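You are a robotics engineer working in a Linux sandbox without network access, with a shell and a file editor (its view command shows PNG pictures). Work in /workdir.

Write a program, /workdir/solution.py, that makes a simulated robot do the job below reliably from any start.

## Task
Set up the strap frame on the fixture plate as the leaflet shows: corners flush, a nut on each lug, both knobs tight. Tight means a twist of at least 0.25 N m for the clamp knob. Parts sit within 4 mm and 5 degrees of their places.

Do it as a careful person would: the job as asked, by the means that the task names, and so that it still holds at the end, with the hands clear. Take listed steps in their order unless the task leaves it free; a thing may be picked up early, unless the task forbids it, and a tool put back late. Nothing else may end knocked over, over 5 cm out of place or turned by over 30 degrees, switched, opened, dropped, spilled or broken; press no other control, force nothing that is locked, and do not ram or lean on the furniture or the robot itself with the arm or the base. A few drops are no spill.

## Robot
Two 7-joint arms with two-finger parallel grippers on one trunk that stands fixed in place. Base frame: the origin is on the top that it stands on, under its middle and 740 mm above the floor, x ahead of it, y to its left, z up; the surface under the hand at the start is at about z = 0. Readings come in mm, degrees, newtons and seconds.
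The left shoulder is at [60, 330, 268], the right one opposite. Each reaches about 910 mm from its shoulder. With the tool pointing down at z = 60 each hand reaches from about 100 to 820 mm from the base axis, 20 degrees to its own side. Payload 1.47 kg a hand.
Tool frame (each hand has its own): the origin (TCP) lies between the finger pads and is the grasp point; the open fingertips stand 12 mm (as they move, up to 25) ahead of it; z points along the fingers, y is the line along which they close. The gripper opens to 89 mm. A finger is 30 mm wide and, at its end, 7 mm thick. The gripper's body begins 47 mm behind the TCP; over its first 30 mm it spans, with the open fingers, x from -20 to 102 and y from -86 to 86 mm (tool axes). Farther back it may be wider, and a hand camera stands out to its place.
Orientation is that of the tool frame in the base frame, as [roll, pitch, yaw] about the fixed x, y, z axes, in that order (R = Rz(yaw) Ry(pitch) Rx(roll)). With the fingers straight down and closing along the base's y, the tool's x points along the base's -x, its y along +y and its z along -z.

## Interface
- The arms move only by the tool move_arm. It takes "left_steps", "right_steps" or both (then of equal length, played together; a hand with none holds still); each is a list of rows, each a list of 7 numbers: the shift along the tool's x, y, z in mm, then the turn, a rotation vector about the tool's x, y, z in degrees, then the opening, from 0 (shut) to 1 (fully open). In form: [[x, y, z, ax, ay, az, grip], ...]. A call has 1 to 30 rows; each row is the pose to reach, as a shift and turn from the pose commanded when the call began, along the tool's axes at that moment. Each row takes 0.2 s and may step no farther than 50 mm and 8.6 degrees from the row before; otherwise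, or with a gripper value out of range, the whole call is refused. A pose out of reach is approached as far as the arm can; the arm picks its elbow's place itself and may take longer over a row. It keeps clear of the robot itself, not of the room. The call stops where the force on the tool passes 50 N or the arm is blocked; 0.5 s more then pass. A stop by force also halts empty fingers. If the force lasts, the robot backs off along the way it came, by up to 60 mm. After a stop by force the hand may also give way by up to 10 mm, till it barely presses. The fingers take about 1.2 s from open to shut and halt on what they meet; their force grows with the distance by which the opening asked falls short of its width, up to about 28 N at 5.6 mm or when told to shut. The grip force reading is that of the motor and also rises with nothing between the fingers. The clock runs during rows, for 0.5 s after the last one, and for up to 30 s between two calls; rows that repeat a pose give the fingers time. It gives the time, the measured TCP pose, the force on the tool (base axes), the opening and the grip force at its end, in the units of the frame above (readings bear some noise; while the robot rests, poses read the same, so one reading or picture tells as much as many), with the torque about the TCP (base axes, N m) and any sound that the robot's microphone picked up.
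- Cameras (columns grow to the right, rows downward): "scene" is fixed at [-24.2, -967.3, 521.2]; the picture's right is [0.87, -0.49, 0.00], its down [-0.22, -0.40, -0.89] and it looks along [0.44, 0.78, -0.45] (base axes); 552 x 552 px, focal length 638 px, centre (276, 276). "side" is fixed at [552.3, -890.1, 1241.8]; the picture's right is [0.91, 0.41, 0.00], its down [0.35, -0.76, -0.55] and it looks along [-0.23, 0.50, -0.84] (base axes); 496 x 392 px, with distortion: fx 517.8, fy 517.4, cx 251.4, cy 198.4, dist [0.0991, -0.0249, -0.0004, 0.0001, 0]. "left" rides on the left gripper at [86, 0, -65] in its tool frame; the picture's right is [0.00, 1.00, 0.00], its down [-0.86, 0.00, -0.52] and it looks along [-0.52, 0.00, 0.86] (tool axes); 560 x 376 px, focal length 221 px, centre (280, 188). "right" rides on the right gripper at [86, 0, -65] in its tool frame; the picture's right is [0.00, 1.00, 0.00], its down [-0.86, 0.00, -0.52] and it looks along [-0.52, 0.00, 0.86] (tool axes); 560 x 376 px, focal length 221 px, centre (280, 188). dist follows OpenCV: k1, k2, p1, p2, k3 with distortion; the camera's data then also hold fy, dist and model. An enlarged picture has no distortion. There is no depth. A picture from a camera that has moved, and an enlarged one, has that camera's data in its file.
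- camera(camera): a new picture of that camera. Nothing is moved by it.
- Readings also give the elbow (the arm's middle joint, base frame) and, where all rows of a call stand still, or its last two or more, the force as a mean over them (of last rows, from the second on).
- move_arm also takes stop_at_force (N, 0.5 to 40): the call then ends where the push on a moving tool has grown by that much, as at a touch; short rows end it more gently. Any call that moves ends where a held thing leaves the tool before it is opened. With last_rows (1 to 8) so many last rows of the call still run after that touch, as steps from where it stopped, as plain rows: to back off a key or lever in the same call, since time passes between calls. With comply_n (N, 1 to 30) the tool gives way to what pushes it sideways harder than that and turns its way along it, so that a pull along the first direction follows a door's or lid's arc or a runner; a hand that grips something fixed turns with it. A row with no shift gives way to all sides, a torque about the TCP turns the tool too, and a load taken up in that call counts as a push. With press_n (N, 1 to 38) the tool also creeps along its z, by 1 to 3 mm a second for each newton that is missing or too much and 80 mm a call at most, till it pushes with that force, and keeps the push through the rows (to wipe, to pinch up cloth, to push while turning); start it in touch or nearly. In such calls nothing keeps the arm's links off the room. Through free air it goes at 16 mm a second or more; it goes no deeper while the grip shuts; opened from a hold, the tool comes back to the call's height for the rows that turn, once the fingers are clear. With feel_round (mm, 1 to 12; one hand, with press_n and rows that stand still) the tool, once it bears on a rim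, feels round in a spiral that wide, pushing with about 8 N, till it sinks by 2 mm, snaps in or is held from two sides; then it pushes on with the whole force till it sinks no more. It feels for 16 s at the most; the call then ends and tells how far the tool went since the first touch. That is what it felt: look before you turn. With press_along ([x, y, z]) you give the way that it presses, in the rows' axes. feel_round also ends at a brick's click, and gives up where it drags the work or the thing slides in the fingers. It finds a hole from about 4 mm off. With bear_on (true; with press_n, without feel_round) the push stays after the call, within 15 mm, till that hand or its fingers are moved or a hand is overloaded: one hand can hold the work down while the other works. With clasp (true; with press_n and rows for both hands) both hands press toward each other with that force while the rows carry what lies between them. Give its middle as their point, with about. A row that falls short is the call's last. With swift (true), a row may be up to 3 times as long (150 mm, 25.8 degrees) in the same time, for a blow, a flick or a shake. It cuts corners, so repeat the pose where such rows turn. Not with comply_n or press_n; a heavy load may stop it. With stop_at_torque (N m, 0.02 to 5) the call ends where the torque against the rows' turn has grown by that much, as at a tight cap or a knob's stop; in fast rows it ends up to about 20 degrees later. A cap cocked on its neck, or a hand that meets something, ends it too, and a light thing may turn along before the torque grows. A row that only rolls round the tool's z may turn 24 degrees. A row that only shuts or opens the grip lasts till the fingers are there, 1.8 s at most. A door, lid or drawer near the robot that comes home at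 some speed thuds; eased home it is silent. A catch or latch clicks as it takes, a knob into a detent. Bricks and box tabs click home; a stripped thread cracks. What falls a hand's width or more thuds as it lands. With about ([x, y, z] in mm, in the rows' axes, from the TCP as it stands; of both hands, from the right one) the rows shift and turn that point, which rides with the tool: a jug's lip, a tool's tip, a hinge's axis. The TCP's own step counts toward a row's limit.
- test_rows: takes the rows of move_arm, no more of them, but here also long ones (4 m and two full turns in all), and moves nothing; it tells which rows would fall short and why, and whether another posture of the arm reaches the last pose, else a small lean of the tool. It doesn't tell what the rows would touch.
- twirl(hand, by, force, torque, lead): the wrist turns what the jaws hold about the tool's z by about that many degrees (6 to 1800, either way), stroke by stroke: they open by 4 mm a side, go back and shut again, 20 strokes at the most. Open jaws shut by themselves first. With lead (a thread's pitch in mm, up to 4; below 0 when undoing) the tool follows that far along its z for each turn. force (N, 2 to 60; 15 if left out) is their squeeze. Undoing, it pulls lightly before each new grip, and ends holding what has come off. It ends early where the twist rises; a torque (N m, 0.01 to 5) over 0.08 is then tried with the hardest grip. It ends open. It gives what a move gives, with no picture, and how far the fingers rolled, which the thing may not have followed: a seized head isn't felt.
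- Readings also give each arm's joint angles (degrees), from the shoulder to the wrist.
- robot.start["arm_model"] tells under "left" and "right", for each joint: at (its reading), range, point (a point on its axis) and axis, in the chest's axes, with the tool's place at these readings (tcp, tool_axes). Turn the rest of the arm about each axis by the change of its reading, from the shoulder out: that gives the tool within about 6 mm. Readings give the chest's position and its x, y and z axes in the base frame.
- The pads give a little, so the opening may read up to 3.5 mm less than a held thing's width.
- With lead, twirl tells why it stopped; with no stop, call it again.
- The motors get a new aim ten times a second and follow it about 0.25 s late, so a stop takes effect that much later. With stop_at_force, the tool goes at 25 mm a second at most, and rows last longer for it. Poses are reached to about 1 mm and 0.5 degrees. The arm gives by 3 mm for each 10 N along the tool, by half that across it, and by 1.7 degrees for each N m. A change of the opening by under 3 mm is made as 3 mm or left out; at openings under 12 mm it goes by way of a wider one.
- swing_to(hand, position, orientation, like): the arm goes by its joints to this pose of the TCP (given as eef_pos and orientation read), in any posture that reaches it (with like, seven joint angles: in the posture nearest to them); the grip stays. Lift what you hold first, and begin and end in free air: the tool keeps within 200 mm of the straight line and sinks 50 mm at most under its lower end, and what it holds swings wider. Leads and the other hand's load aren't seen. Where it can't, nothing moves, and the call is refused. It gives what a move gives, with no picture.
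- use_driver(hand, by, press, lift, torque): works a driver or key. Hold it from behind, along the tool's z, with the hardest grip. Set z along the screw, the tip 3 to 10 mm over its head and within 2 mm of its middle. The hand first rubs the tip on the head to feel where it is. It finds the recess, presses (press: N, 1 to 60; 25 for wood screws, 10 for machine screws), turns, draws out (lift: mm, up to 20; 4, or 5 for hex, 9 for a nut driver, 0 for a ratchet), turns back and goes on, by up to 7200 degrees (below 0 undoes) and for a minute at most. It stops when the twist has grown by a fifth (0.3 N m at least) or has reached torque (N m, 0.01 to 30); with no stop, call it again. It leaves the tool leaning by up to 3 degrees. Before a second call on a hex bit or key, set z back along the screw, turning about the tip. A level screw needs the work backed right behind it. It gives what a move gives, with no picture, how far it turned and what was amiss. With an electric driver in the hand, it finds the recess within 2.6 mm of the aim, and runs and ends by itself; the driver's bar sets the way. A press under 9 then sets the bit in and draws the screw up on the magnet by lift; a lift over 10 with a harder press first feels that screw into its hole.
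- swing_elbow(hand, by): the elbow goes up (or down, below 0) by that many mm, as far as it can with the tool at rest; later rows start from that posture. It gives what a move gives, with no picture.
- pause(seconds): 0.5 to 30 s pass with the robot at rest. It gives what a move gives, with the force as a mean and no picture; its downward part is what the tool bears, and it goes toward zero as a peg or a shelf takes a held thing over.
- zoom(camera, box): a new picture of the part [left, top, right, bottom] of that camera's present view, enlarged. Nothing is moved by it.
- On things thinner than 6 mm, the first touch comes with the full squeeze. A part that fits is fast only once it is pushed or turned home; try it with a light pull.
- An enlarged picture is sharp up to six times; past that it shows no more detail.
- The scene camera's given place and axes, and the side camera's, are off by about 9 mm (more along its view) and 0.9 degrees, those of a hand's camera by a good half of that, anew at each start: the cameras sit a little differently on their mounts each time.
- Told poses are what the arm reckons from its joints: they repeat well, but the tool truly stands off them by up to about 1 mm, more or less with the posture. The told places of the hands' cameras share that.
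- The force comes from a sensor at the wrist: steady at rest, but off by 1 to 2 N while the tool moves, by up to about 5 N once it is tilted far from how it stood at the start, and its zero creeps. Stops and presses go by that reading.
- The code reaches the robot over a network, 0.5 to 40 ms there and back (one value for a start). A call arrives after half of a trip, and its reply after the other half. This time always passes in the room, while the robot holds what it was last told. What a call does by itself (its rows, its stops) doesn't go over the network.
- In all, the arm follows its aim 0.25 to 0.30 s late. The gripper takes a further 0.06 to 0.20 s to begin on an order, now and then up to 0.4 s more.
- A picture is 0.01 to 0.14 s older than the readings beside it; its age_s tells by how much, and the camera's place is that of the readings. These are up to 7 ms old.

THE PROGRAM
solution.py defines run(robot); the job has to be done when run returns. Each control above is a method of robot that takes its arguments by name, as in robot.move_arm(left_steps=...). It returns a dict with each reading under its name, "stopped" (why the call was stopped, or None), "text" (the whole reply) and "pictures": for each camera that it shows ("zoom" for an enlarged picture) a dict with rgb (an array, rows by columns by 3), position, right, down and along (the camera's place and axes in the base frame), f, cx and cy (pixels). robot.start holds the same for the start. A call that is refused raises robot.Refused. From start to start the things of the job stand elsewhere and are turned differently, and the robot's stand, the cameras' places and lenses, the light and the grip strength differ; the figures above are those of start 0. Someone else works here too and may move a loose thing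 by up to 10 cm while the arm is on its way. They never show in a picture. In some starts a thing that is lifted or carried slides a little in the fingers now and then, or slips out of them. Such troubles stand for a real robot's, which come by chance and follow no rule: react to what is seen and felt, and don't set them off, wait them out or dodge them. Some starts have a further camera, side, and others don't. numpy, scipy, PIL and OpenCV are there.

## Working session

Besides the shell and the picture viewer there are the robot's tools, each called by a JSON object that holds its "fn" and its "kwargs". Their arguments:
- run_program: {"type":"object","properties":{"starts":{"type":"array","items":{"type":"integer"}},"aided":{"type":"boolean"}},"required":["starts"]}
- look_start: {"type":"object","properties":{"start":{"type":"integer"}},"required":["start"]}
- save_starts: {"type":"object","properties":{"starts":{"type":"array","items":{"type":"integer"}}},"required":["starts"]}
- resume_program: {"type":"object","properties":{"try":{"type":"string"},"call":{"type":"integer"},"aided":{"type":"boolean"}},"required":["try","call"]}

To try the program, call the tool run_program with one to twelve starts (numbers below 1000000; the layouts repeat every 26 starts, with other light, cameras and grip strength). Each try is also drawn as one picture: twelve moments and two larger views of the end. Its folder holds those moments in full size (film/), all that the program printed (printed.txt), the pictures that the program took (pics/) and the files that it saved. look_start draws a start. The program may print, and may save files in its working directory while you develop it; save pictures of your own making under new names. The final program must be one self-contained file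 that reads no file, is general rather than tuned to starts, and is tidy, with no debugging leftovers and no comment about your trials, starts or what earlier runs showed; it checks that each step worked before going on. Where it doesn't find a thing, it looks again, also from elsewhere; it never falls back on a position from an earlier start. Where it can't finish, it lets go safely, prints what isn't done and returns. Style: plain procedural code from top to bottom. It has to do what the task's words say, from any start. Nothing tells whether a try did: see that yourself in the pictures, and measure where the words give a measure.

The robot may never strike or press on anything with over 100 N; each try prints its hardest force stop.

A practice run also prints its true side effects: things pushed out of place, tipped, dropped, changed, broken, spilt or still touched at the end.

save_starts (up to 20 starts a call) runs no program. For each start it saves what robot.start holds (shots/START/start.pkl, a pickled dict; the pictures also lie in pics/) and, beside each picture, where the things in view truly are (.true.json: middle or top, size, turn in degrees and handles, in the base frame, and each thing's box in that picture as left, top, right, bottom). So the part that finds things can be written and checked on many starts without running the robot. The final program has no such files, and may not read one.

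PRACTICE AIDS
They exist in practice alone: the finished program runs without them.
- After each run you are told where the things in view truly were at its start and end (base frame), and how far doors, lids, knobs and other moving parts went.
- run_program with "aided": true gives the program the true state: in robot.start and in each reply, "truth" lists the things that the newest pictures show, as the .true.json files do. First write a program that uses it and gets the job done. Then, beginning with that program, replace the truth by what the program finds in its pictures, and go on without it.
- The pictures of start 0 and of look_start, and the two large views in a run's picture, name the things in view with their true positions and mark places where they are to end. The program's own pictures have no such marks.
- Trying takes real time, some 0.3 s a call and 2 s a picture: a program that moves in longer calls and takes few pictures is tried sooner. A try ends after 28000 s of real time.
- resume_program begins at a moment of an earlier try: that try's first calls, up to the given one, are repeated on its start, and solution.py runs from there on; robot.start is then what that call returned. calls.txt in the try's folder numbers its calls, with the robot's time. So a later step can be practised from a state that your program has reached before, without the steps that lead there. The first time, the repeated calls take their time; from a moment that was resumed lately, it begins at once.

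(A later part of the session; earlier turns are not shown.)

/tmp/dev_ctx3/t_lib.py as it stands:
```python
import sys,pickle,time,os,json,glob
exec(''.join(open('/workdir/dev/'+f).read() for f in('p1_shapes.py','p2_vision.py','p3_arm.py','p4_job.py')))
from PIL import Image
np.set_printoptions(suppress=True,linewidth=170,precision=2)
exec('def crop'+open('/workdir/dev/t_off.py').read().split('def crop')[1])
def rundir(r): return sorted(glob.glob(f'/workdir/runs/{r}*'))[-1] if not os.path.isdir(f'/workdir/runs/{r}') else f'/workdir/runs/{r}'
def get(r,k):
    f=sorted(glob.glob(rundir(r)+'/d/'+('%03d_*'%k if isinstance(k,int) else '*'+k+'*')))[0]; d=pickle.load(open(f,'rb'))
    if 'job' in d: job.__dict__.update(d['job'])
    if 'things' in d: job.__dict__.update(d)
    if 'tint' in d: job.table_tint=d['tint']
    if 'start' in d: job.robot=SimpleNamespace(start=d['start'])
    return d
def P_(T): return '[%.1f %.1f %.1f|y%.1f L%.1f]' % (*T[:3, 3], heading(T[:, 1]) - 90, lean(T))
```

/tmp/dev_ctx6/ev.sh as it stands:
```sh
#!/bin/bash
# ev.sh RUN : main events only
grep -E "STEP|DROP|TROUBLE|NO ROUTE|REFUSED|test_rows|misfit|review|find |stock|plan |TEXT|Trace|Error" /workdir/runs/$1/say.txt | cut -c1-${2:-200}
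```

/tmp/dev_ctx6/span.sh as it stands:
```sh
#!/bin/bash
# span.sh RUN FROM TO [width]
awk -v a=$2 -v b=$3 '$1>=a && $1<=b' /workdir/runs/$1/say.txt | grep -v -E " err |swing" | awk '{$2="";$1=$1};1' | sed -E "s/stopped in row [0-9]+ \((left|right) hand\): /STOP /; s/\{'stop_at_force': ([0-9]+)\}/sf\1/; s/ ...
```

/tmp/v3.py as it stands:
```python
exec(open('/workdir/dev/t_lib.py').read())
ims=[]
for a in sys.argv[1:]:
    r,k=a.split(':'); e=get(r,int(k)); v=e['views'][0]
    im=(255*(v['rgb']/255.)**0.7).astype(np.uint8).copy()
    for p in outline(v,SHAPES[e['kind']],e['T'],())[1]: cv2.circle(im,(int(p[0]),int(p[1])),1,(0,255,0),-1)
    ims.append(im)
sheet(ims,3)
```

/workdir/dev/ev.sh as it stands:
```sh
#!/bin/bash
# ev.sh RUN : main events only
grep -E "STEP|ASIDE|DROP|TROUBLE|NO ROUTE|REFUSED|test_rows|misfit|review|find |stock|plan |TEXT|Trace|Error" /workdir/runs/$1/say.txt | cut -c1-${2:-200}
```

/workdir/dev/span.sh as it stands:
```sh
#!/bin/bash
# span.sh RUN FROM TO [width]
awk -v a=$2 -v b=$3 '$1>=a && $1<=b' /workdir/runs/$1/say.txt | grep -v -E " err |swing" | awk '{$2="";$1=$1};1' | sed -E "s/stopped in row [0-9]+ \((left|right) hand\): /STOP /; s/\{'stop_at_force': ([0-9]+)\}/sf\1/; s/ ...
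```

{"fn": "run_program", "kwargs": {"starts": [27,28,30,33,35]}}

```text
start 27: the program ran to its end; ended at 2281 s after 2325 calls; force stops 4, the hardest at 63 N; side effects: fixture bench ear defenders is still touched; picture: runs/022_start27/film.png
truly, at the start (base frame, mm): stop pin middle [498.0, -217.0, 21.0], turned -63.0 degrees; stop pin middle [461.0, -63.0, 21.0], turned 127.0 degrees; stop pin middle [218.0, -167.0, 21.0], turned -52.0 degrees; stop pin middle [413.0, -461.0, 21.0], turned -54.0 degrees; locating pin middle [216.0, -437.0, 24.0], turned 120.0 degrees; strap lug middle [361.0, -202.0, 18.0], turned -90.0 degrees; weld nut middle [386.0, -148.0, 5.0], turned -168.0 degrees; long frame tube middle [156.0, 233.0, 13.0], turned -172.0 degrees; short frame tube middle [451.0, 126.0, 13.0], turned -103.0 degrees; clamp bar middle [470.0, 426.0, 5.0], turned -56.0 degrees; thick washer middle [361.0, -322.0, 18.0], turned -90.0 degrees; locating pin middle [98.0, -151.0, 24.0], turned 178.0 degrees; strap lug middle [361.0, -264.0, 18.0], turned -90.0 degrees; weld nut middle [449.0, -181.0, 5.0], turned -116.0 degrees; long frame tube middle [222.0, 456.0, 13.0], turned 47.0 degrees; short frame tube middle [442.0, 215.0, 13.0], turned -22.0 degrees
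truly, at the end (base frame, mm): stop pin middle [206.0, -45.0, 27.0], turned 0.0 degrees; stop pin middle [356.0, -45.0, 27.0], turned 125.0 degrees; stop pin middle [206.0, 105.0, 27.0], turned -45.0 degrees; stop pin middle [356.0, 105.0, 27.0], turned 26.0 degrees; locating pin middle [471.0, -401.0, 6.0], turned 92.0 degrees; strap lug middle [361.0, -202.0, 18.0], turned -90.0 degrees; weld nut middle [386.0, -148.0, 5.0], turned -168.0 degrees; long frame tube middle [156.0, 233.0, 13.0], turned -172.0 degrees; short frame tube middle [451.0, 126.0, 13.0], turned -103.0 degrees; clamp bar middle [470.0, 426.0, 5.0], turned -56.0 degrees; thick washer middle [361.0, -322.0, 18.0], turned -90.0 degrees; locating pin middle [306.0, 155.0, 28.0], turned -176.0 degrees; strap lug middle [361.0, -264.0, 18.0], turned -90.0 degrees; weld nut middle [449.0, -181.0, 5.0], turned -116.0 degrees; long frame tube middle [222.0, 456.0, 13.0], turned 47.0 degrees; short frame tube middle [442.0, 215.0, 13.0], turned -22.0 degrees
Trying again: the locating pin has slipped out of the fingers.
Trying again: the locating pin is not where it was.
Trying again: the locating pin is not where it was.
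Trying again: the locating pin is not where it was.
Trying again: the locating pin is not where it was.
Trying again: the locating pin is not where it was.
Trying again: the locating pin is not where it was.
Trying again: the locating pin is not where it was.
Trying again: the locating pin is not where it was.
Trying again: the fingers met something on their way down to the locating pin.
Trying again: the fingers met something on their way down to the locating pin.
Trying again: the locating pin is not where it was.
Trying again: the fingers met something on their way down to the locating pin.
Trying again: the locating pin is not where it was.
Trying again: the locating pin is not where it was.
Trying again: the locating pin is not where it was.
Trying again: the locating pin is not where it was.
Trying again: the fingers met something on their way down to the locating pin.
Trying again: the locating pin is not where it was.
Trying again: the locating pin is not where it was.
dev limit

start 28: the program ran to its end; ended at 1996 s after 1373 calls; force stops 0; side effects: none; picture: runs/022_start28/film.png
truly, at the start (base frame, mm): stop pin middle [217.0, -360.0, 21.0], turned 127.0 degrees; stop pin middle [104.0, -518.0, 21.0], turned 0.0 degrees; stop pin middle [357.0, -595.0, 21.0], turned 90.0 degrees; stop pin middle [184.0, -169.0, 21.0], turned -10.0 degrees; locating pin middle [141.0, -217.0, 24.0], turned -128.0 degrees; strap lug middle [411.0, -352.0, 18.0], turned -90.0 degrees; weld nut middle [533.0, -534.0, 5.0], turned -142.0 degrees; long frame tube middle [324.0, 361.0, 13.0], turned -2.0 degrees; short frame tube middle [493.0, 237.0, 13.0], turned -27.0 degrees; clamp bar middle [479.0, 83.0, 5.0], turned -85.0 degrees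; thick washer middle [411.0, -472.0, 18.0], turned -90.0 degrees; locating pin middle [531.0, -223.0, 24.0], turned -178.0 degrees; strap lug middle [411.0, -414.0, 18.0], turned -90.0 degrees; weld nut middle [485.0, -211.0, 5.0], turned 123.0 degrees; long frame tube middle [346.0, 166.0, 13.0], turned -14.0 degrees; short frame tube middle [506.0, -37.0, 13.0], turned -177.0 degrees
truly, at the end (base frame, mm): stop pin middle [406.0, -195.0, 27.0], turned 149.0 degrees; stop pin middle [406.0, -45.0, 27.0], turned 123.0 degrees; stop pin middle [256.0, -195.0, 27.0], turned -53.0 degrees; stop pin middle [256.0, -45.0, 27.0], turned 3.0 degrees; locating pin middle [356.0, 5.0, 28.0], turned 164.0 degrees; strap lug middle [356.0, 6.0, 21.0], turned 90.0 degrees; weld nut middle [306.0, -245.0, 29.0], turned -30.0 degrees; long frame tube middle [380.0, -120.0, 31.0], turned 90.0 degrees; short frame tube middle [330.0, -210.0, 31.0], turned -90.0 degrees; clamp bar middle [331.0, -170.0, 48.0], turned -90.0 degrees; thick washer middle [345.0, -130.0, 21.0], turned -77.0 degrees; locating pin middle [306.0, -245.0, 28.0], turned 139.0 degrees; strap lug middle [306.0, -245.0, 21.0], turned 90.0 degrees; weld nut middle [356.0, 6.0, 29.0], turned 150.0 degrees; long frame tube middle [281.0, -119.0, 31.0], turned -90.0 degrees; short frame tube middle [331.0, -29.0, 31.0], turned -90.0 degrees
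Trying again: the stop pin is not where it was.
Trying again: the locating pin has slipped out of the fingers.
Trying again: the long tube has slipped out of the fingers.
Trying again: the knob has slipped out of the fingers.
The frame is set up and both knobs are tight.

start 30: the program ran to its end; ended at 2252 s after 2508 calls; force stops 0; side effects: fixture bench ear defenders is still touched; picture: runs/022_start30/film.png
truly, at the start (base frame, mm): stop pin middle [196.0, -153.0, 21.0], turned -138.0 degrees; stop pin middle [276.0, -256.0, 21.0], turned 94.0 degrees; stop pin middle [303.0, -314.0, 21.0], turned -65.0 degrees; stop pin middle [161.0, 113.0, 21.0], turned -100.0 degrees; locating pin middle [561.0, -196.0, 24.0], turned -167.0 degrees; strap lug middle [411.0, -52.0, 18.0], turned -90.0 degrees; weld nut middle [576.0, -49.0, 5.0], turned -68.0 degrees; long frame tube middle [166.0, 491.0, 13.0], turned 128.0 degrees; short frame tube middle [473.0, 556.0, 13.0], turned 85.0 degrees; clamp bar middle [410.0, 484.0, 5.0], turned 77.0 degrees; thick washer middle [411.0, -172.0, 18.0], turned -90.0 degrees; locating pin middle [191.0, -212.0, 24.0], turned 116.0 degrees; strap lug middle [411.0, -114.0, 18.0], turned -90.0 degrees; weld nut middle [355.0, -3.0, 5.0], turned 115.0 degrees; long frame tube middle [272.0, 470.0, 13.0], turned -92.0 degrees; short frame tube middle [381.0, 682.0, 13.0], turned -10.0 degrees
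truly, at the end (base frame, mm): stop pin middle [406.0, 105.0, 27.0], turned -87.0 degrees; stop pin middle [256.0, 105.0, 27.0], turned 117.0 degrees; stop pin middle [256.0, 255.0, 27.0], turned 3.0 degrees; stop pin middle [406.0, 255.0, 27.0], turned -117.0 degrees; locating pin middle [562.0, -233.0, 7.0], turned -179.0 degrees; strap lug middle [411.0, -52.0, 18.0], turned -90.0 degrees; weld nut middle [576.0, -49.0, 5.0], turned -68.0 degrees; long frame tube middle [166.0, 491.0, 13.0], turned 128.0 degrees; short frame tube middle [473.0, 556.0, 13.0], turned 85.0 degrees; clamp bar middle [410.0, 484.0, 5.0], turned 77.0 degrees; thick washer middle [411.0, -172.0, 18.0], turned -90.0 degrees; locating pin middle [356.0, 305.0, 28.0], turned 118.0 degrees; strap lug middle [411.0, -114.0, 18.0], turned -90.0 degrees; weld nut middle [355.0, -3.0, 5.0], turned 115.0 degrees; long frame tube middle [272.0, 470.0, 13.0], turned -92.0 degrees; short frame tube middle [381.0, 682.0, 13.0], turned -10.0 degrees
Trying again: the locating pin has slipped out of the fingers.
Trying again: the fingers met something on their way down to the locating pin.
Trying again: the fingers met something on their way down to the locating pin.
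Trying again: the fingers met something on their way down to the locating pin.
Trying again: the fingers met something on their way down to the locating pin.
Trying again: the fingers met something on their way down to the locating pin.
Trying again: the fingers met something on their way down to the locating pin.
Trying again: the fingers met something on their way down to the locating pin.
Trying again: the fingers met something on their way down to the locating pin.
Trying again: the fingers met something on their way down to the locating pin.
Trying again: the fingers met something on their way down to the locating pin.
Trying again: the fingers met something on their way down to the locating pin.
Trying again: the fingers met something on their way down to the locating pin.
Trying again: the fingers met something on their way down to the locating pin.
Trying again: the fingers met something on their way down to the locating pin.
Trying again: the fingers met something on their way down to the locating pin.
Trying again: the fingers met something on their way down to the locating pin.
Trying again: the fingers met something on their way down to the locating pin.
Trying again: the fingers met something on their way down to the locating pin.
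Trying again: the fingers met something on their way down to the locating pin.
dev limit

start 33: the program ran to its end; ended at 2188 s after 1714 calls; force stops 0; side effects: none; picture: runs/022_start33/film.png
truly, at the start (base frame, mm): stop pin middle [162.0, 26.0, 21.0], turned -7.0 degrees; stop pin middle [503.0, -361.0, 21.0], turned 163.0 degrees; stop pin middle [351.0, -496.0, 21.0], turned 22.0 degrees; stop pin middle [165.0, -443.0, 21.0], turned -50.0 degrees; locating pin middle [250.0, -439.0, 24.0], turned -58.0 degrees; strap lug middle [411.0, -252.0, 18.0], turned -90.0 degrees; weld nut middle [488.0, -248.0, 5.0], turned -77.0 degrees; long frame tube middle [168.0, 340.0, 13.0], turned 95.0 degrees; short frame tube middle [389.0, 246.0, 13.0], turned 149.0 degrees; clamp bar middle [489.0, 147.0, 5.0], turned -86.0 degrees; thick washer middle [411.0, -372.0, 18.0], turned -90.0 degrees; locating pin middle [195.0, -286.0, 24.0], turned 16.0 degrees; strap lug middle [411.0, -314.0, 18.0], turned -90.0 degrees; weld nut middle [467.0, -111.0, 5.0], turned 5.0 degrees; long frame tube middle [235.0, 173.0, 13.0], turned -170.0 degrees; short frame tube middle [449.0, 441.0, 13.0], turned -85.0 degrees
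truly, at the end (base frame, mm): stop pin middle [406.0, 55.0, 27.0], turned -34.0 degrees; stop pin middle [256.0, 55.0, 27.0], turned -139.0 degrees; stop pin middle [256.0, -95.0, 27.0], turned 122.0 degrees; stop pin middle [406.0, -95.0, 27.0], turned 22.0 degrees; locating pin middle [306.0, -145.0, 28.0], turned -94.0 degrees; strap lug middle [356.0, 105.0, 21.0], turned -90.0 degrees; weld nut middle [357.0, 105.0, 29.0], turned -30.0 degrees; long frame tube middle [281.0, -20.0, 31.0], turned -90.0 degrees; short frame tube middle [331.0, 71.0, 31.0], turned 90.0 degrees; clamp bar middle [331.0, 30.0, 48.0], turned -90.0 degrees; thick washer middle [331.0, 30.0, 55.0], turned 59.0 degrees; locating pin middle [356.0, 105.0, 28.0], turned -17.0 degrees; strap lug middle [306.0, -145.0, 21.0], turned -90.0 degrees; weld nut middle [305.0, -145.0, 29.0], turned 30.0 degrees; long frame tube middle [381.0, -20.0, 31.0], turned -90.0 degrees; short frame tube middle [331.0, -111.0, 31.0], turned -90.0 degrees
Trying again: the stop pin is not where it was.
Trying again: the locating pin has slipped out of the fingers.
Trying again: the fingers met something on their way down to the long tube.
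Trying again: the fingers met something on their way down to the long tube.
Trying again: the fingers met something on their way down to the long tube.
Trying again: the washer has slipped out of the fingers.
Trying again: the knob has slipped out of the fingers.
The frame is set up and both knobs are tight.

start 35: the program ran to its end; ended at 2384 s after 2608 calls; force stops 0; side effects: fixture bench ear defenders is still touched; picture: runs/022_start35/film.png
truly, at the start (base frame, mm): stop pin middle [168.0, -11.0, 21.0], turned -131.0 degrees; stop pin middle [212.0, 152.0, 21.0], turned 155.0 degrees; stop pin middle [511.0, -374.0, 21.0], turned -73.0 degrees; stop pin middle [153.0, -138.0, 21.0], turned -97.0 degrees; locating pin middle [551.0, -227.0, 24.0], turned -168.0 degrees; strap lug middle [411.0, -102.0, 18.0], turned -90.0 degrees; weld nut middle [172.0, 83.0, 5.0], turned -73.0 degrees; long frame tube middle [175.0, 403.0, 13.0], turned 110.0 degrees; short frame tube middle [557.0, 538.0, 13.0], turned 91.0 degrees; clamp bar middle [427.0, 434.0, 5.0], turned -123.0 degrees; thick washer middle [411.0, -222.0, 18.0], turned -90.0 degrees; locating pin middle [232.0, -54.0, 24.0], turned 123.0 degrees; strap lug middle [411.0, -164.0, 18.0], turned -90.0 degrees; weld nut middle [141.0, -63.0, 5.0], turned 59.0 degrees; long frame tube middle [258.0, 523.0, 13.0], turned 88.0 degrees; short frame tube middle [508.0, 121.0, 13.0], turned 160.0 degrees
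truly, at the end (base frame, mm): stop pin middle [406.0, 55.0, 27.0], turned -102.0 degrees; stop pin middle [406.0, 205.0, 27.0], turned -143.0 degrees; stop pin middle [256.0, 205.0, 27.0], turned 1.0 degrees; stop pin middle [256.0, 55.0, 27.0], turned 70.0 degrees; locating pin middle [511.0, -294.0, 6.0], turned 101.0 degrees; strap lug middle [411.0, -102.0, 18.0], turned -90.0 degrees; weld nut middle [172.0, 83.0, 5.0], turned -73.0 degrees; long frame tube middle [175.0, 403.0, 13.0], turned 110.0 degrees; short frame tube middle [557.0, 538.0, 13.0], turned 91.0 degrees; clamp bar middle [427.0, 434.0, 5.0], turned -123.0 degrees; thick washer middle [411.0, -222.0, 18.0], turned -90.0 degrees; locating pin middle [356.0, 255.0, 28.0], turned 176.0 degrees; strap lug middle [411.0, -164.0, 18.0], turned -90.0 degrees; weld nut middle [141.0, -63.0, 5.0], turned 59.0 degrees; long frame tube middle [258.0, 523.0, 13.0], turned 88.0 degrees; short frame tube middle [508.0, 121.0, 13.0], turned 160.0 degrees
Trying again: the stop pin has slipped out of the fingers.
Trying again: the locating pin has slipped out of the fingers.
Trying again: the fingers met something on their way down to the locating pin.
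Trying again: the locating pin is not where it was.
Trying again: the fingers met something on their way down to the locating pin.
Trying again: the fingers met something on their way down to the locating pin.
Trying again: the fingers met something on their way down to the locating pin.
Trying again: the fingers met something on their way down to the locating pin.
Trying again: the fingers met something on their way down to the locating pin.
Trying again: the fingers met something on their way down to the locating pin.
Trying again: the fingers met something on their way down to the locating pin.
Trying again: the fingers met something on their way down to the locating pin.
Trying again: the fingers met something on their way down to the locating pin.
Trying again: the fingers met something on their way down to the locating pin.
Trying again: the fingers met something on their way down to the locating pin.
Trying again: the fingers met something on their way down to the locating pin.
Trying again: the fingers met something on their way down to the locating pin.
Trying again: the fingers met something on their way down to the locating pin.
Trying again: the fingers met something on their way down to the locating pin.
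Trying again: the fingers met something on their way down to the locating pin.
dev limit
```

```bash
cd /workdir; for r in 022_start27 022_start30 022_start35; do echo == $r; dev/ev.sh $r 190 | grep -v -E "review|misfit" | grep -A9 "DROP loc"; done
```

```text
== 022_start27
 240   373 DROP locating pin [230.0 -443.5 120.9|y-211.3 L12.0]
 242   374 TROUBLE the locating pin has slipped out of the fingers
 271   401 find 52 4v r195 NEW locating pin 0.79 [236.7 -452.3 11.1|y-53.4 L80.3];
 302   433 find 53 4v r240 NEW
 302   433 STEP 4 locating pin [ 25. 125.] 54
 302   434 plan locating pin [98.3 -149.7 0.0|y8.5 L0.0] 0s left cost 1.5 w8 pick [99.6 -150.6 46.9|y-216.5 L6.0] -> [306.3 155.3 4.0|y-210.0 L0.0] tool [307.6 154.5 50.8|y-210.0 L6.0] open 
 337   471 STEP 5 locating pin [ -25. -125.] 65
 371   496 find 66 4v r65 NEW locating pin 0.85 [236.8 -452.1 11.1|y-53.3 L80.3];
 371   497 plan locating pin [236.8 -452.1 11.1|y-53.3 L80.3] 1s None 67
 371   497 ASIDE locating pin [236.8 -452.1 11.1|y-53.3 L80.3]
== 022_start30
 257   358 DROP locating pin [562.1 -195.1 115.7|y-165.4 L0.0]
 259   360 TROUBLE the locating pin has slipped out of the fingers
 289   381 find 52 4v r195 NEW locating pin 0.73 [562.4 -207.7 11.1|y-87.7 L80.3];
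 325   409 find 53 4v r240 NEW
 325   409 STEP 4 locating pin [ 25. 125.] 54
 325   409 plan locating pin [192.4 -210.7 0.0|y-0.8 L0.0] 0s left cost 1.7 w8 pick [194.0 -210.7 46.9|y-180.8 L6.0] -> [356.7 305.8 4.0|y-180.0 L0.0] tool [358.2 305.8 50.9|y-180.0 L6.0] op
 354   434 STEP 5 locating pin [ -25. -125.] 65
 390   458 find 66 4v r65 NEW locating pin 0.82 [562.4 -207.9 11.1|y-87.8 L80.3];
 390   458 plan locating pin [562.4 -207.9 11.1|y-87.8 L80.3] 1s None 67
 390   458 ASIDE locating pin [562.4 -207.9 11.1|y-87.8 L80.3]
== 022_start35
 436   557 DROP locating pin [551.6 -228.9 148.1|y-165.1 L0.0]
 438   559 TROUBLE the locating pin has slipped out of the fingers
 467   581 find 79 4v r195 NEW locating pin 0.70 [540.8 -221.9 11.1|y-214.4 L80.3];
 503   617 find 80 4v r240 NEW bar 0.99 [311.3 332.4 0.0|y-184.3 L0.0]; GONE bar[406.8 335.6 0.0|y-181.2 L0.0]
 503   617 STEP 5 locating pin [ -25. -125.] 81
 539   648 find 82 4v r65 NEW locating pin 0.78 [540.6 -221.8 11.1|y-214.4 L80.3];
 539   649 plan locating pin [540.6 -221.8 11.1|y-214.4 L80.3] 1s None 83
 539   649 ASIDE locating pin [540.6 -221.8 11.1|y-214.4 L80.3]
 539   650 plan locating pin [540.6 -221.8 11.1|y-214.4 L80.3] 1s None 84
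 539   655 plan locating pin [540.6 -221.8 11.1|y-214.4 L80.3] 5s right cost 3.1 w8 pick [515.3 -204.5 28.2|y-34.4 L2.3] -> [486.4 -295.0 11.4|y-180.0 L80.0] tool [517.1 -295.0 28.2|y-180.0 
```

```bash
cd /workdir; dev/ev.sh 022_start28 200 | awk '/STEP 16/{f=1} f' | head -50
```

```text
 946  1219 STEP 16 washer [ 0. 50.] 225
 946  1219 plan washer [409.4 -521.5 15.0|y1.7 L0.0] 0s right cost 1.2 w28 pick [409.4 -521.5 37.9|y-268.3 L0.0] -> [330.2 -70.0 53.3|y-135.0 L0.0] tool [330.2 -70.0 76.3|y-135.0 L0.0] open 42/42 hove
 976  1248    TEXT ["right joints allow a turn about the tool's z of: [170.0, -170.0]", 'the right tool went since the first touch: [0.2, 0.2, -5.7]', 'stopped in row 1 (right hand): it sank and bears
 980  1250 misfit washer 0.59 [0.1 0.2 8.2] 0.0
 980  1250 STEP 16 washer [ 0. 50.] 236
1009  1316 find 237 4v r54 NEW washer 0.55 [329.5 -70.9 64.9|y-48.8 L33.6];
1009  1323 plan washer [329.5 -70.9 64.9|y-48.8 L33.6] 8s left cost 2.6 w28 pick [331.2 -69.0 87.4|y48.0 L3.6] -> [330.2 -70.0 53.3|y-180.0 L0.0] tool [340.5 -70.0 73.5|y-180.0 L30.0] open 42/42 hover
1044  1390 misfit washer 0.77 [-0.1 -0.2  0.4] 0.0
1044  1390 STEP 17 washer [  0. -50.] 248
1044  1390 plan washer [409.6 -471.7 15.0|y-1.4 L0.0] 0s right cost 1.6 w28 pick [409.6 -471.7 37.9|y88.6 L0.0] -> [330.1 -170.0 53.3|y-150.0 L0.0] tool [330.1 -170.0 76.3|y-150.0 L0.0] open 42/42 hov
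1072  1429    TEXT ["right joints allow a turn about the tool's z of: [220.0, -220.0]", 'the right tool went since the first touch: [1.0, 0.2, -7.3]', 'stopped in row 1 (right hand): it sank and bears
1076  1433 misfit washer 0.57 [-0.   0.2 -0.4] 0.0
1105  1463    review washer 0.49 [0.9 0.7 2.1] 0.0
1105  1468 find 259 4v r240 NEW
1105  1468 STEP 18 knob [ 0. 50.] 260
1105  1469 plan knob [548.2 -618.9 0.0|y58.9 L0.0] 0s right cost 0.6 w39 pick [548.2 -618.9 35.4|y-211.1 L0.0] -> [330.2 -70.0 58.3|y-135.0 L0.0] tool [330.2 -70.0 93.7|y-135.0 L0.0] open 53/53 hover 
1122  1487 DROP knob [407.3 -106.6 155.0|y-147.7 L0.0]
1124  1489 TROUBLE the knob has slipped out of the fingers
1153  1555    review nut 0.77 [-0.2  0.5  0.4] 2.0
1153  1560 find 264 4v r193 NEW knob 0.59 [551.1 -98.4 6.0|y-190.4 L53.7];
1182  1602 find 265 4v r240 NEW
1182  1602 STEP 18 knob [ 0. 50.] 266
1182  1602 plan knob [596.7 -423.1 0.0|y9.4 L0.0] 0s right cost 0.8 w39 pick [596.7 -423.1 35.4|y-170.6 L0.0] -> [330.2 -70.0 58.3|y-135.0 L0.0] tool [330.2 -70.0 93.7|y-135.0 L0.0] open 53/53 hover 0
1210  1664    TEXT ['fingers rolled: 1060.0', 'strokes: 7'] [-0.1, 0.05, 0.0] [16.2, -6.5, 28.0, 147.3, 4.6, 37.9, 154.9]
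1211  1703    TEXT ['fingers rolled: 900.0', 'strokes: 6'] [-0.05, 0.08, 0.01] [14.3, -5.8, 29.7, 147.1, 5.0, 37.9, 154.5]
1212  1723    TEXT ['fingers rolled: 39.0', 'strokes: 2', 'stopped: the twist at the wrist rose to the torque asked for'] [-0.03, 0.04, 0.0] [25.6, -5.1, 18.3, 146.7, 2.5, 38.3, -36.7]
1216  1725 misfit knob 0.66 [0.3 0.2 0.3] 0.0
1216  1725 STEP 19 knob [  0. -50.] 279
1245  1743 find 280 4v r63 NEW knob 0.69 [551.3 -98.4 8.7|y-192.1 L53.7];
1245  1743 plan knob [551.3 -98.4 8.7|y-192.1 L53.7] 0s None 281
1245  1743 ASIDE knob [551.3 -98.4 8.7|y-192.1 L53.7]
1245  1745 plan knob [551.3 -98.4 8.7|y-192.1 L53.7] 2s left cost 8.5 w39 pick [567.4 -90.1 35.5|y9.0 L12.9] -> [352.3 133.7 1.8|y-210.0 L11.0] tool [357.0 131.0 33.8|y-210.0 L37.0] open 53/53 hover 0
1273  1771 STEP 19 knob [  0. -50.] 287
1302  1787 find 288 4v r63 NEW knob 0.83 [351.6 134.2 0.0|y60.0 L0.0];
1302  1787 plan knob [351.6 134.2 0.0|y60.0 L0.0] 0s left cost 0.7 w39 pick [351.6 134.2 35.4|y-210.0 L0.0] -> [330.1 -170.0 58.3|y-240.0 L0.0] tool [330.1 -170.0 93.7|y-240.0 L0.0] open 53/53 hover 0
1324  1843    TEXT ['fingers rolled: 1090.0', 'strokes: 7'] [-0.07, -0.07, 0.01] [19.6, 38.0, 50.6, 100.7, -34.3, 58.0, -166.6]
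1325  1883    TEXT ['fingers rolled: 900.0', 'strokes: 6'] [-0.04, -0.09, 0.01] [17.4, 39.8, 53.4, 100.9, -36.6, 58.2, -165.9]
1326  1911    TEXT ['fingers rolled: 182.0', 'strokes: 5', 'stopped: the twist at the wrist rose to the torque asked for'] [-0.03, -0.07, 0.01] [38.1, 29.3, 26.7, 102.9, -15.7, 51.2, -26.4]
1330  1914 misfit knob 0.64 [-0.2 -0.5  1.1] 0.0
1368  1950 find 301 4v r240 NEW
```

```bash
cd /workdir; dev/span.sh 022_start28 960 981 170 | grep -v TEXT; echo; dev/span.sh 022_start28 1058 1077 170| grep -v TEXT; OMP_NUM_THREADS=1 python /tmp/v3.py $(awk '$1>=970 && $1<=980 || $1>=1066 && $1<=1076' runs/022_start28/say.txt | grep -E "fit [0-9]+ (check_hold|<genexpr>)" | awk '{print "022_start28:"$4}' | tail -6)
```

```text
960  fit 228 sight washer share 0.65 d [-0.1 0.2 0. ] [ 0. 0. -1.]
961  move_ r [ 409.3 -522.1 62.8] F [0.5 0.6 1.1] w 41.7 0.0 t1166
962  move_ r [ 409.4 -521.7 37.9] F [0.6 0.6 1.2] w 41.7 0.0 t1169 sf4
963  move_ r [ 409.3 -521.7 37.9] F [0.6 0.7 1.3] w 28.0 28.1 t1171
964  move_ r [ 408.9 -521.7 150.1] F [0.4 0.7 0.8] w 28.0 28.0 t1173
970  fit 229 plate_seen plate share 0.91 d [-0.3 -0.5 -0.8] [ 0.2 0.1 -0. ]
971  fit 230 check_hold washer share 0.59 d [-2.1 -0.5 0.8] [-0. 0.2 0. ]
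971  fit 231 check_hold washer share 0.69 d [-1.4 -0.1 1.7] [ 0. -2.3 0. ]
972  move_ r [331.1 -70. 116.3] F [0.6 0.7 1. ] w 28.0 27.6 t1179
973  fit 232 check_hold washer share 0.65 d [-0.7 -0.1 -0.2] [ 0.1 -0.1 0. ]
973  fit 233 check_hold washer share 0.77 d [-1.4 0. 1.7] [ 0. -2.6 -0. ]
974  move_ r [331.4 -70. 98. ] F [0.4 0.7 1. ] w 28.0 28.2 t1182 sf6
975  move_ r [331.4 -70.3 88.4] F [0.6 0.6 0.8] w 28.0 28.0 t1184 sf7 STOP touch
976  move_ r [331.8 -69.8 82.1] F [0.6 0.6 1.5] w 27.2 28.1 t1186 {'press_n': 14, 'feel_round': 4, 'press_along': [0.0016895004899507076, 0.001954613866938833, 0.99999666
977  move_ r [331.8 -69.8 82.1] F [0.5 0.4 1.2] w 42.0 0.0 t1188
978  move_ r [331.8 -69.7 150. ] F [0.6 0.7 1. ] w 42.0 0.0 t1189
979  fit 234 plate_seen plate share 0.90 d [-0.2 -0.3 -0.6] [ 0.2 0.1 -0. ]
980  fit 235 <genexpr> washer share 0.59 d [0.1 0.2 8.2] [ 0. -0. -1.4]
980  misfit washer 0.59 [0.1 0.2 8.2] 0.0
980  STEP 16 washer [ 0. 50.] 236
981  move_ r [331.7 -69.8 150. ] F [0.6 0.7 0.7] w 0.0 20.8 t1190

1058  fit 251 sight washer share 0.67 d [-0.4 0.3 0. ] [0. 0. 0.4]
1059  move_ r [ 409.6 -471.9 62.8] F [0.5 0.9 0.9] w 41.7 0.1 t1300
1060  move_ r [ 408.9 -472.3 37.8] F [0.4 0.9 0.9] w 41.7 0.0 t1303 sf4
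1061  move_ r [ 408.9 -472.3 37.9] F [0.3 1. 1.2] w 28.0 27.7 t1304
1062  move_ r [ 409.1 -471.9 150.3] F [0.8 0.8 0.5] w 28.0 28.2 t1306
1066  fit 252 plate_seen plate share 0.91 d [-0.4 0. -0.4] [ 0.2 0. -0. ]
1067  fit 253 check_hold washer share 0.62 d [-2.4 -0.5 1. ] [-0. 0.2 -0. ]
1067  fit 254 check_hold washer share 0.73 d [-1.8 -0. 2. ] [-0. -2.4 0. ]
1068  move_ r [ 331.4 -169.5 116.2] F [0.6 0.8 0.4] w 28.0 28.0 t1311
1069  fit 255 check_hold washer share 0.62 d [-0.1 0.3 -0.1] [-0. 0. -0.]
1069  fit 256 check_hold washer share 0.75 d [-1.6 -0.2 1.9] [ 0. -2.7 0. ]
1070  move_ r [ 332.3 -169.2 100.2] F [0.5 0.9 0.6] w 28.0 28.2 t1313 sf6
1071  move_ r [ 332.7 -169. 89.4] F [0.5 0.8 0.5] w 28.0 27.4 t1315 sf7 STOP touch
1072  move_ r [ 334.4 -168.8 80.6] F [0.3 1.1 1.5] w 26.9 27.9 t1318 {'press_n': 14, 'feel_round': 4, 'press_along': [-0.04416171509107893, 0.003956985184974028, 0.999016
1073  move_ r [ 334.4 -168.8 80.5] F [0.6 1. 0.8] w 42.0 0.0 t1320
1074  move_ r [ 332.2 -170.1 150.5] F [0.4 1.2 0.6] w 42.0 0.1 t1321
1075  fit 257 plate_seen plate share 0.92 d [-0.3 0.1 -0.3] [ 0.2 -0. -0. ]
1076  fit 258 <genexpr> washer share 0.57 d [-0. 0.2 -0.4] [-0. 0. 0.3]
1076  misfit washer 0.57 [-0. 0.2 -0.4] 0.0
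1077  move_ r [ 332.4 -170. 150.3] F [0.4 1.1 0.8] w 0.0 22.3 t1322
```

View /workdir/m1.png

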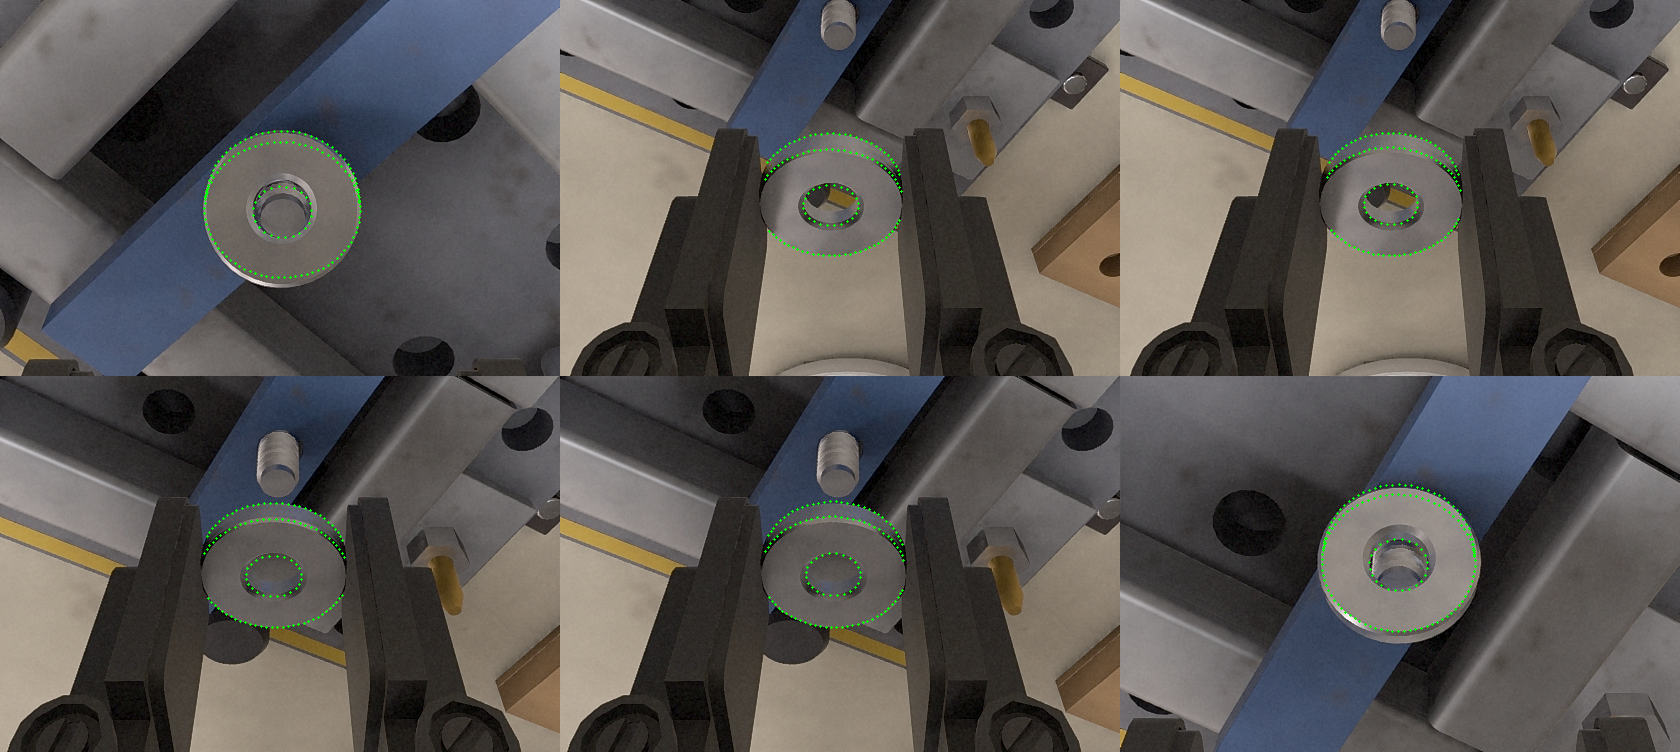

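```bash
cd /workdir; ls; ls dev; wc -l dev/p*.py; ls tries 2>/dev/null | tail -20
```

```text
dev
dev_old3
m1.png
m2.png
montage.py
pics
runs
shots
solution.py
start0
base0.py
build.sh
collect.py
debug.py
drops.txt
ed.py
ev.sh
exp1.py
exp2.py
exp3.py
fits.py
kin0.py
lint.py
log.sh
p1_shapes.py
p2_vision.py
p2b_search.py
p2c_find.py
p3_arm.py
p4_job.py
span.sh
t_all.py
t_cal.py
t_cand.py
t_chain.py
t_data.py
t_edge.py
t_feat.py
t_find.py
t_geo.py
t_hold.py
t_lib.py
t_map.py
t_off.py
t_plan.py
t_reach.py
t_rev.py
t_seat.py
t_shape.py
t_show.py
t_steps.py
t_take.py
vis.py
  244 dev/p1_shapes.py
  364 dev/p2_vision.py
  120 dev/p2b_search.py
  122 dev/p2c_find.py
  328 dev/p3_arm.py
  744 dev/p4_job.py
 1922 total
```

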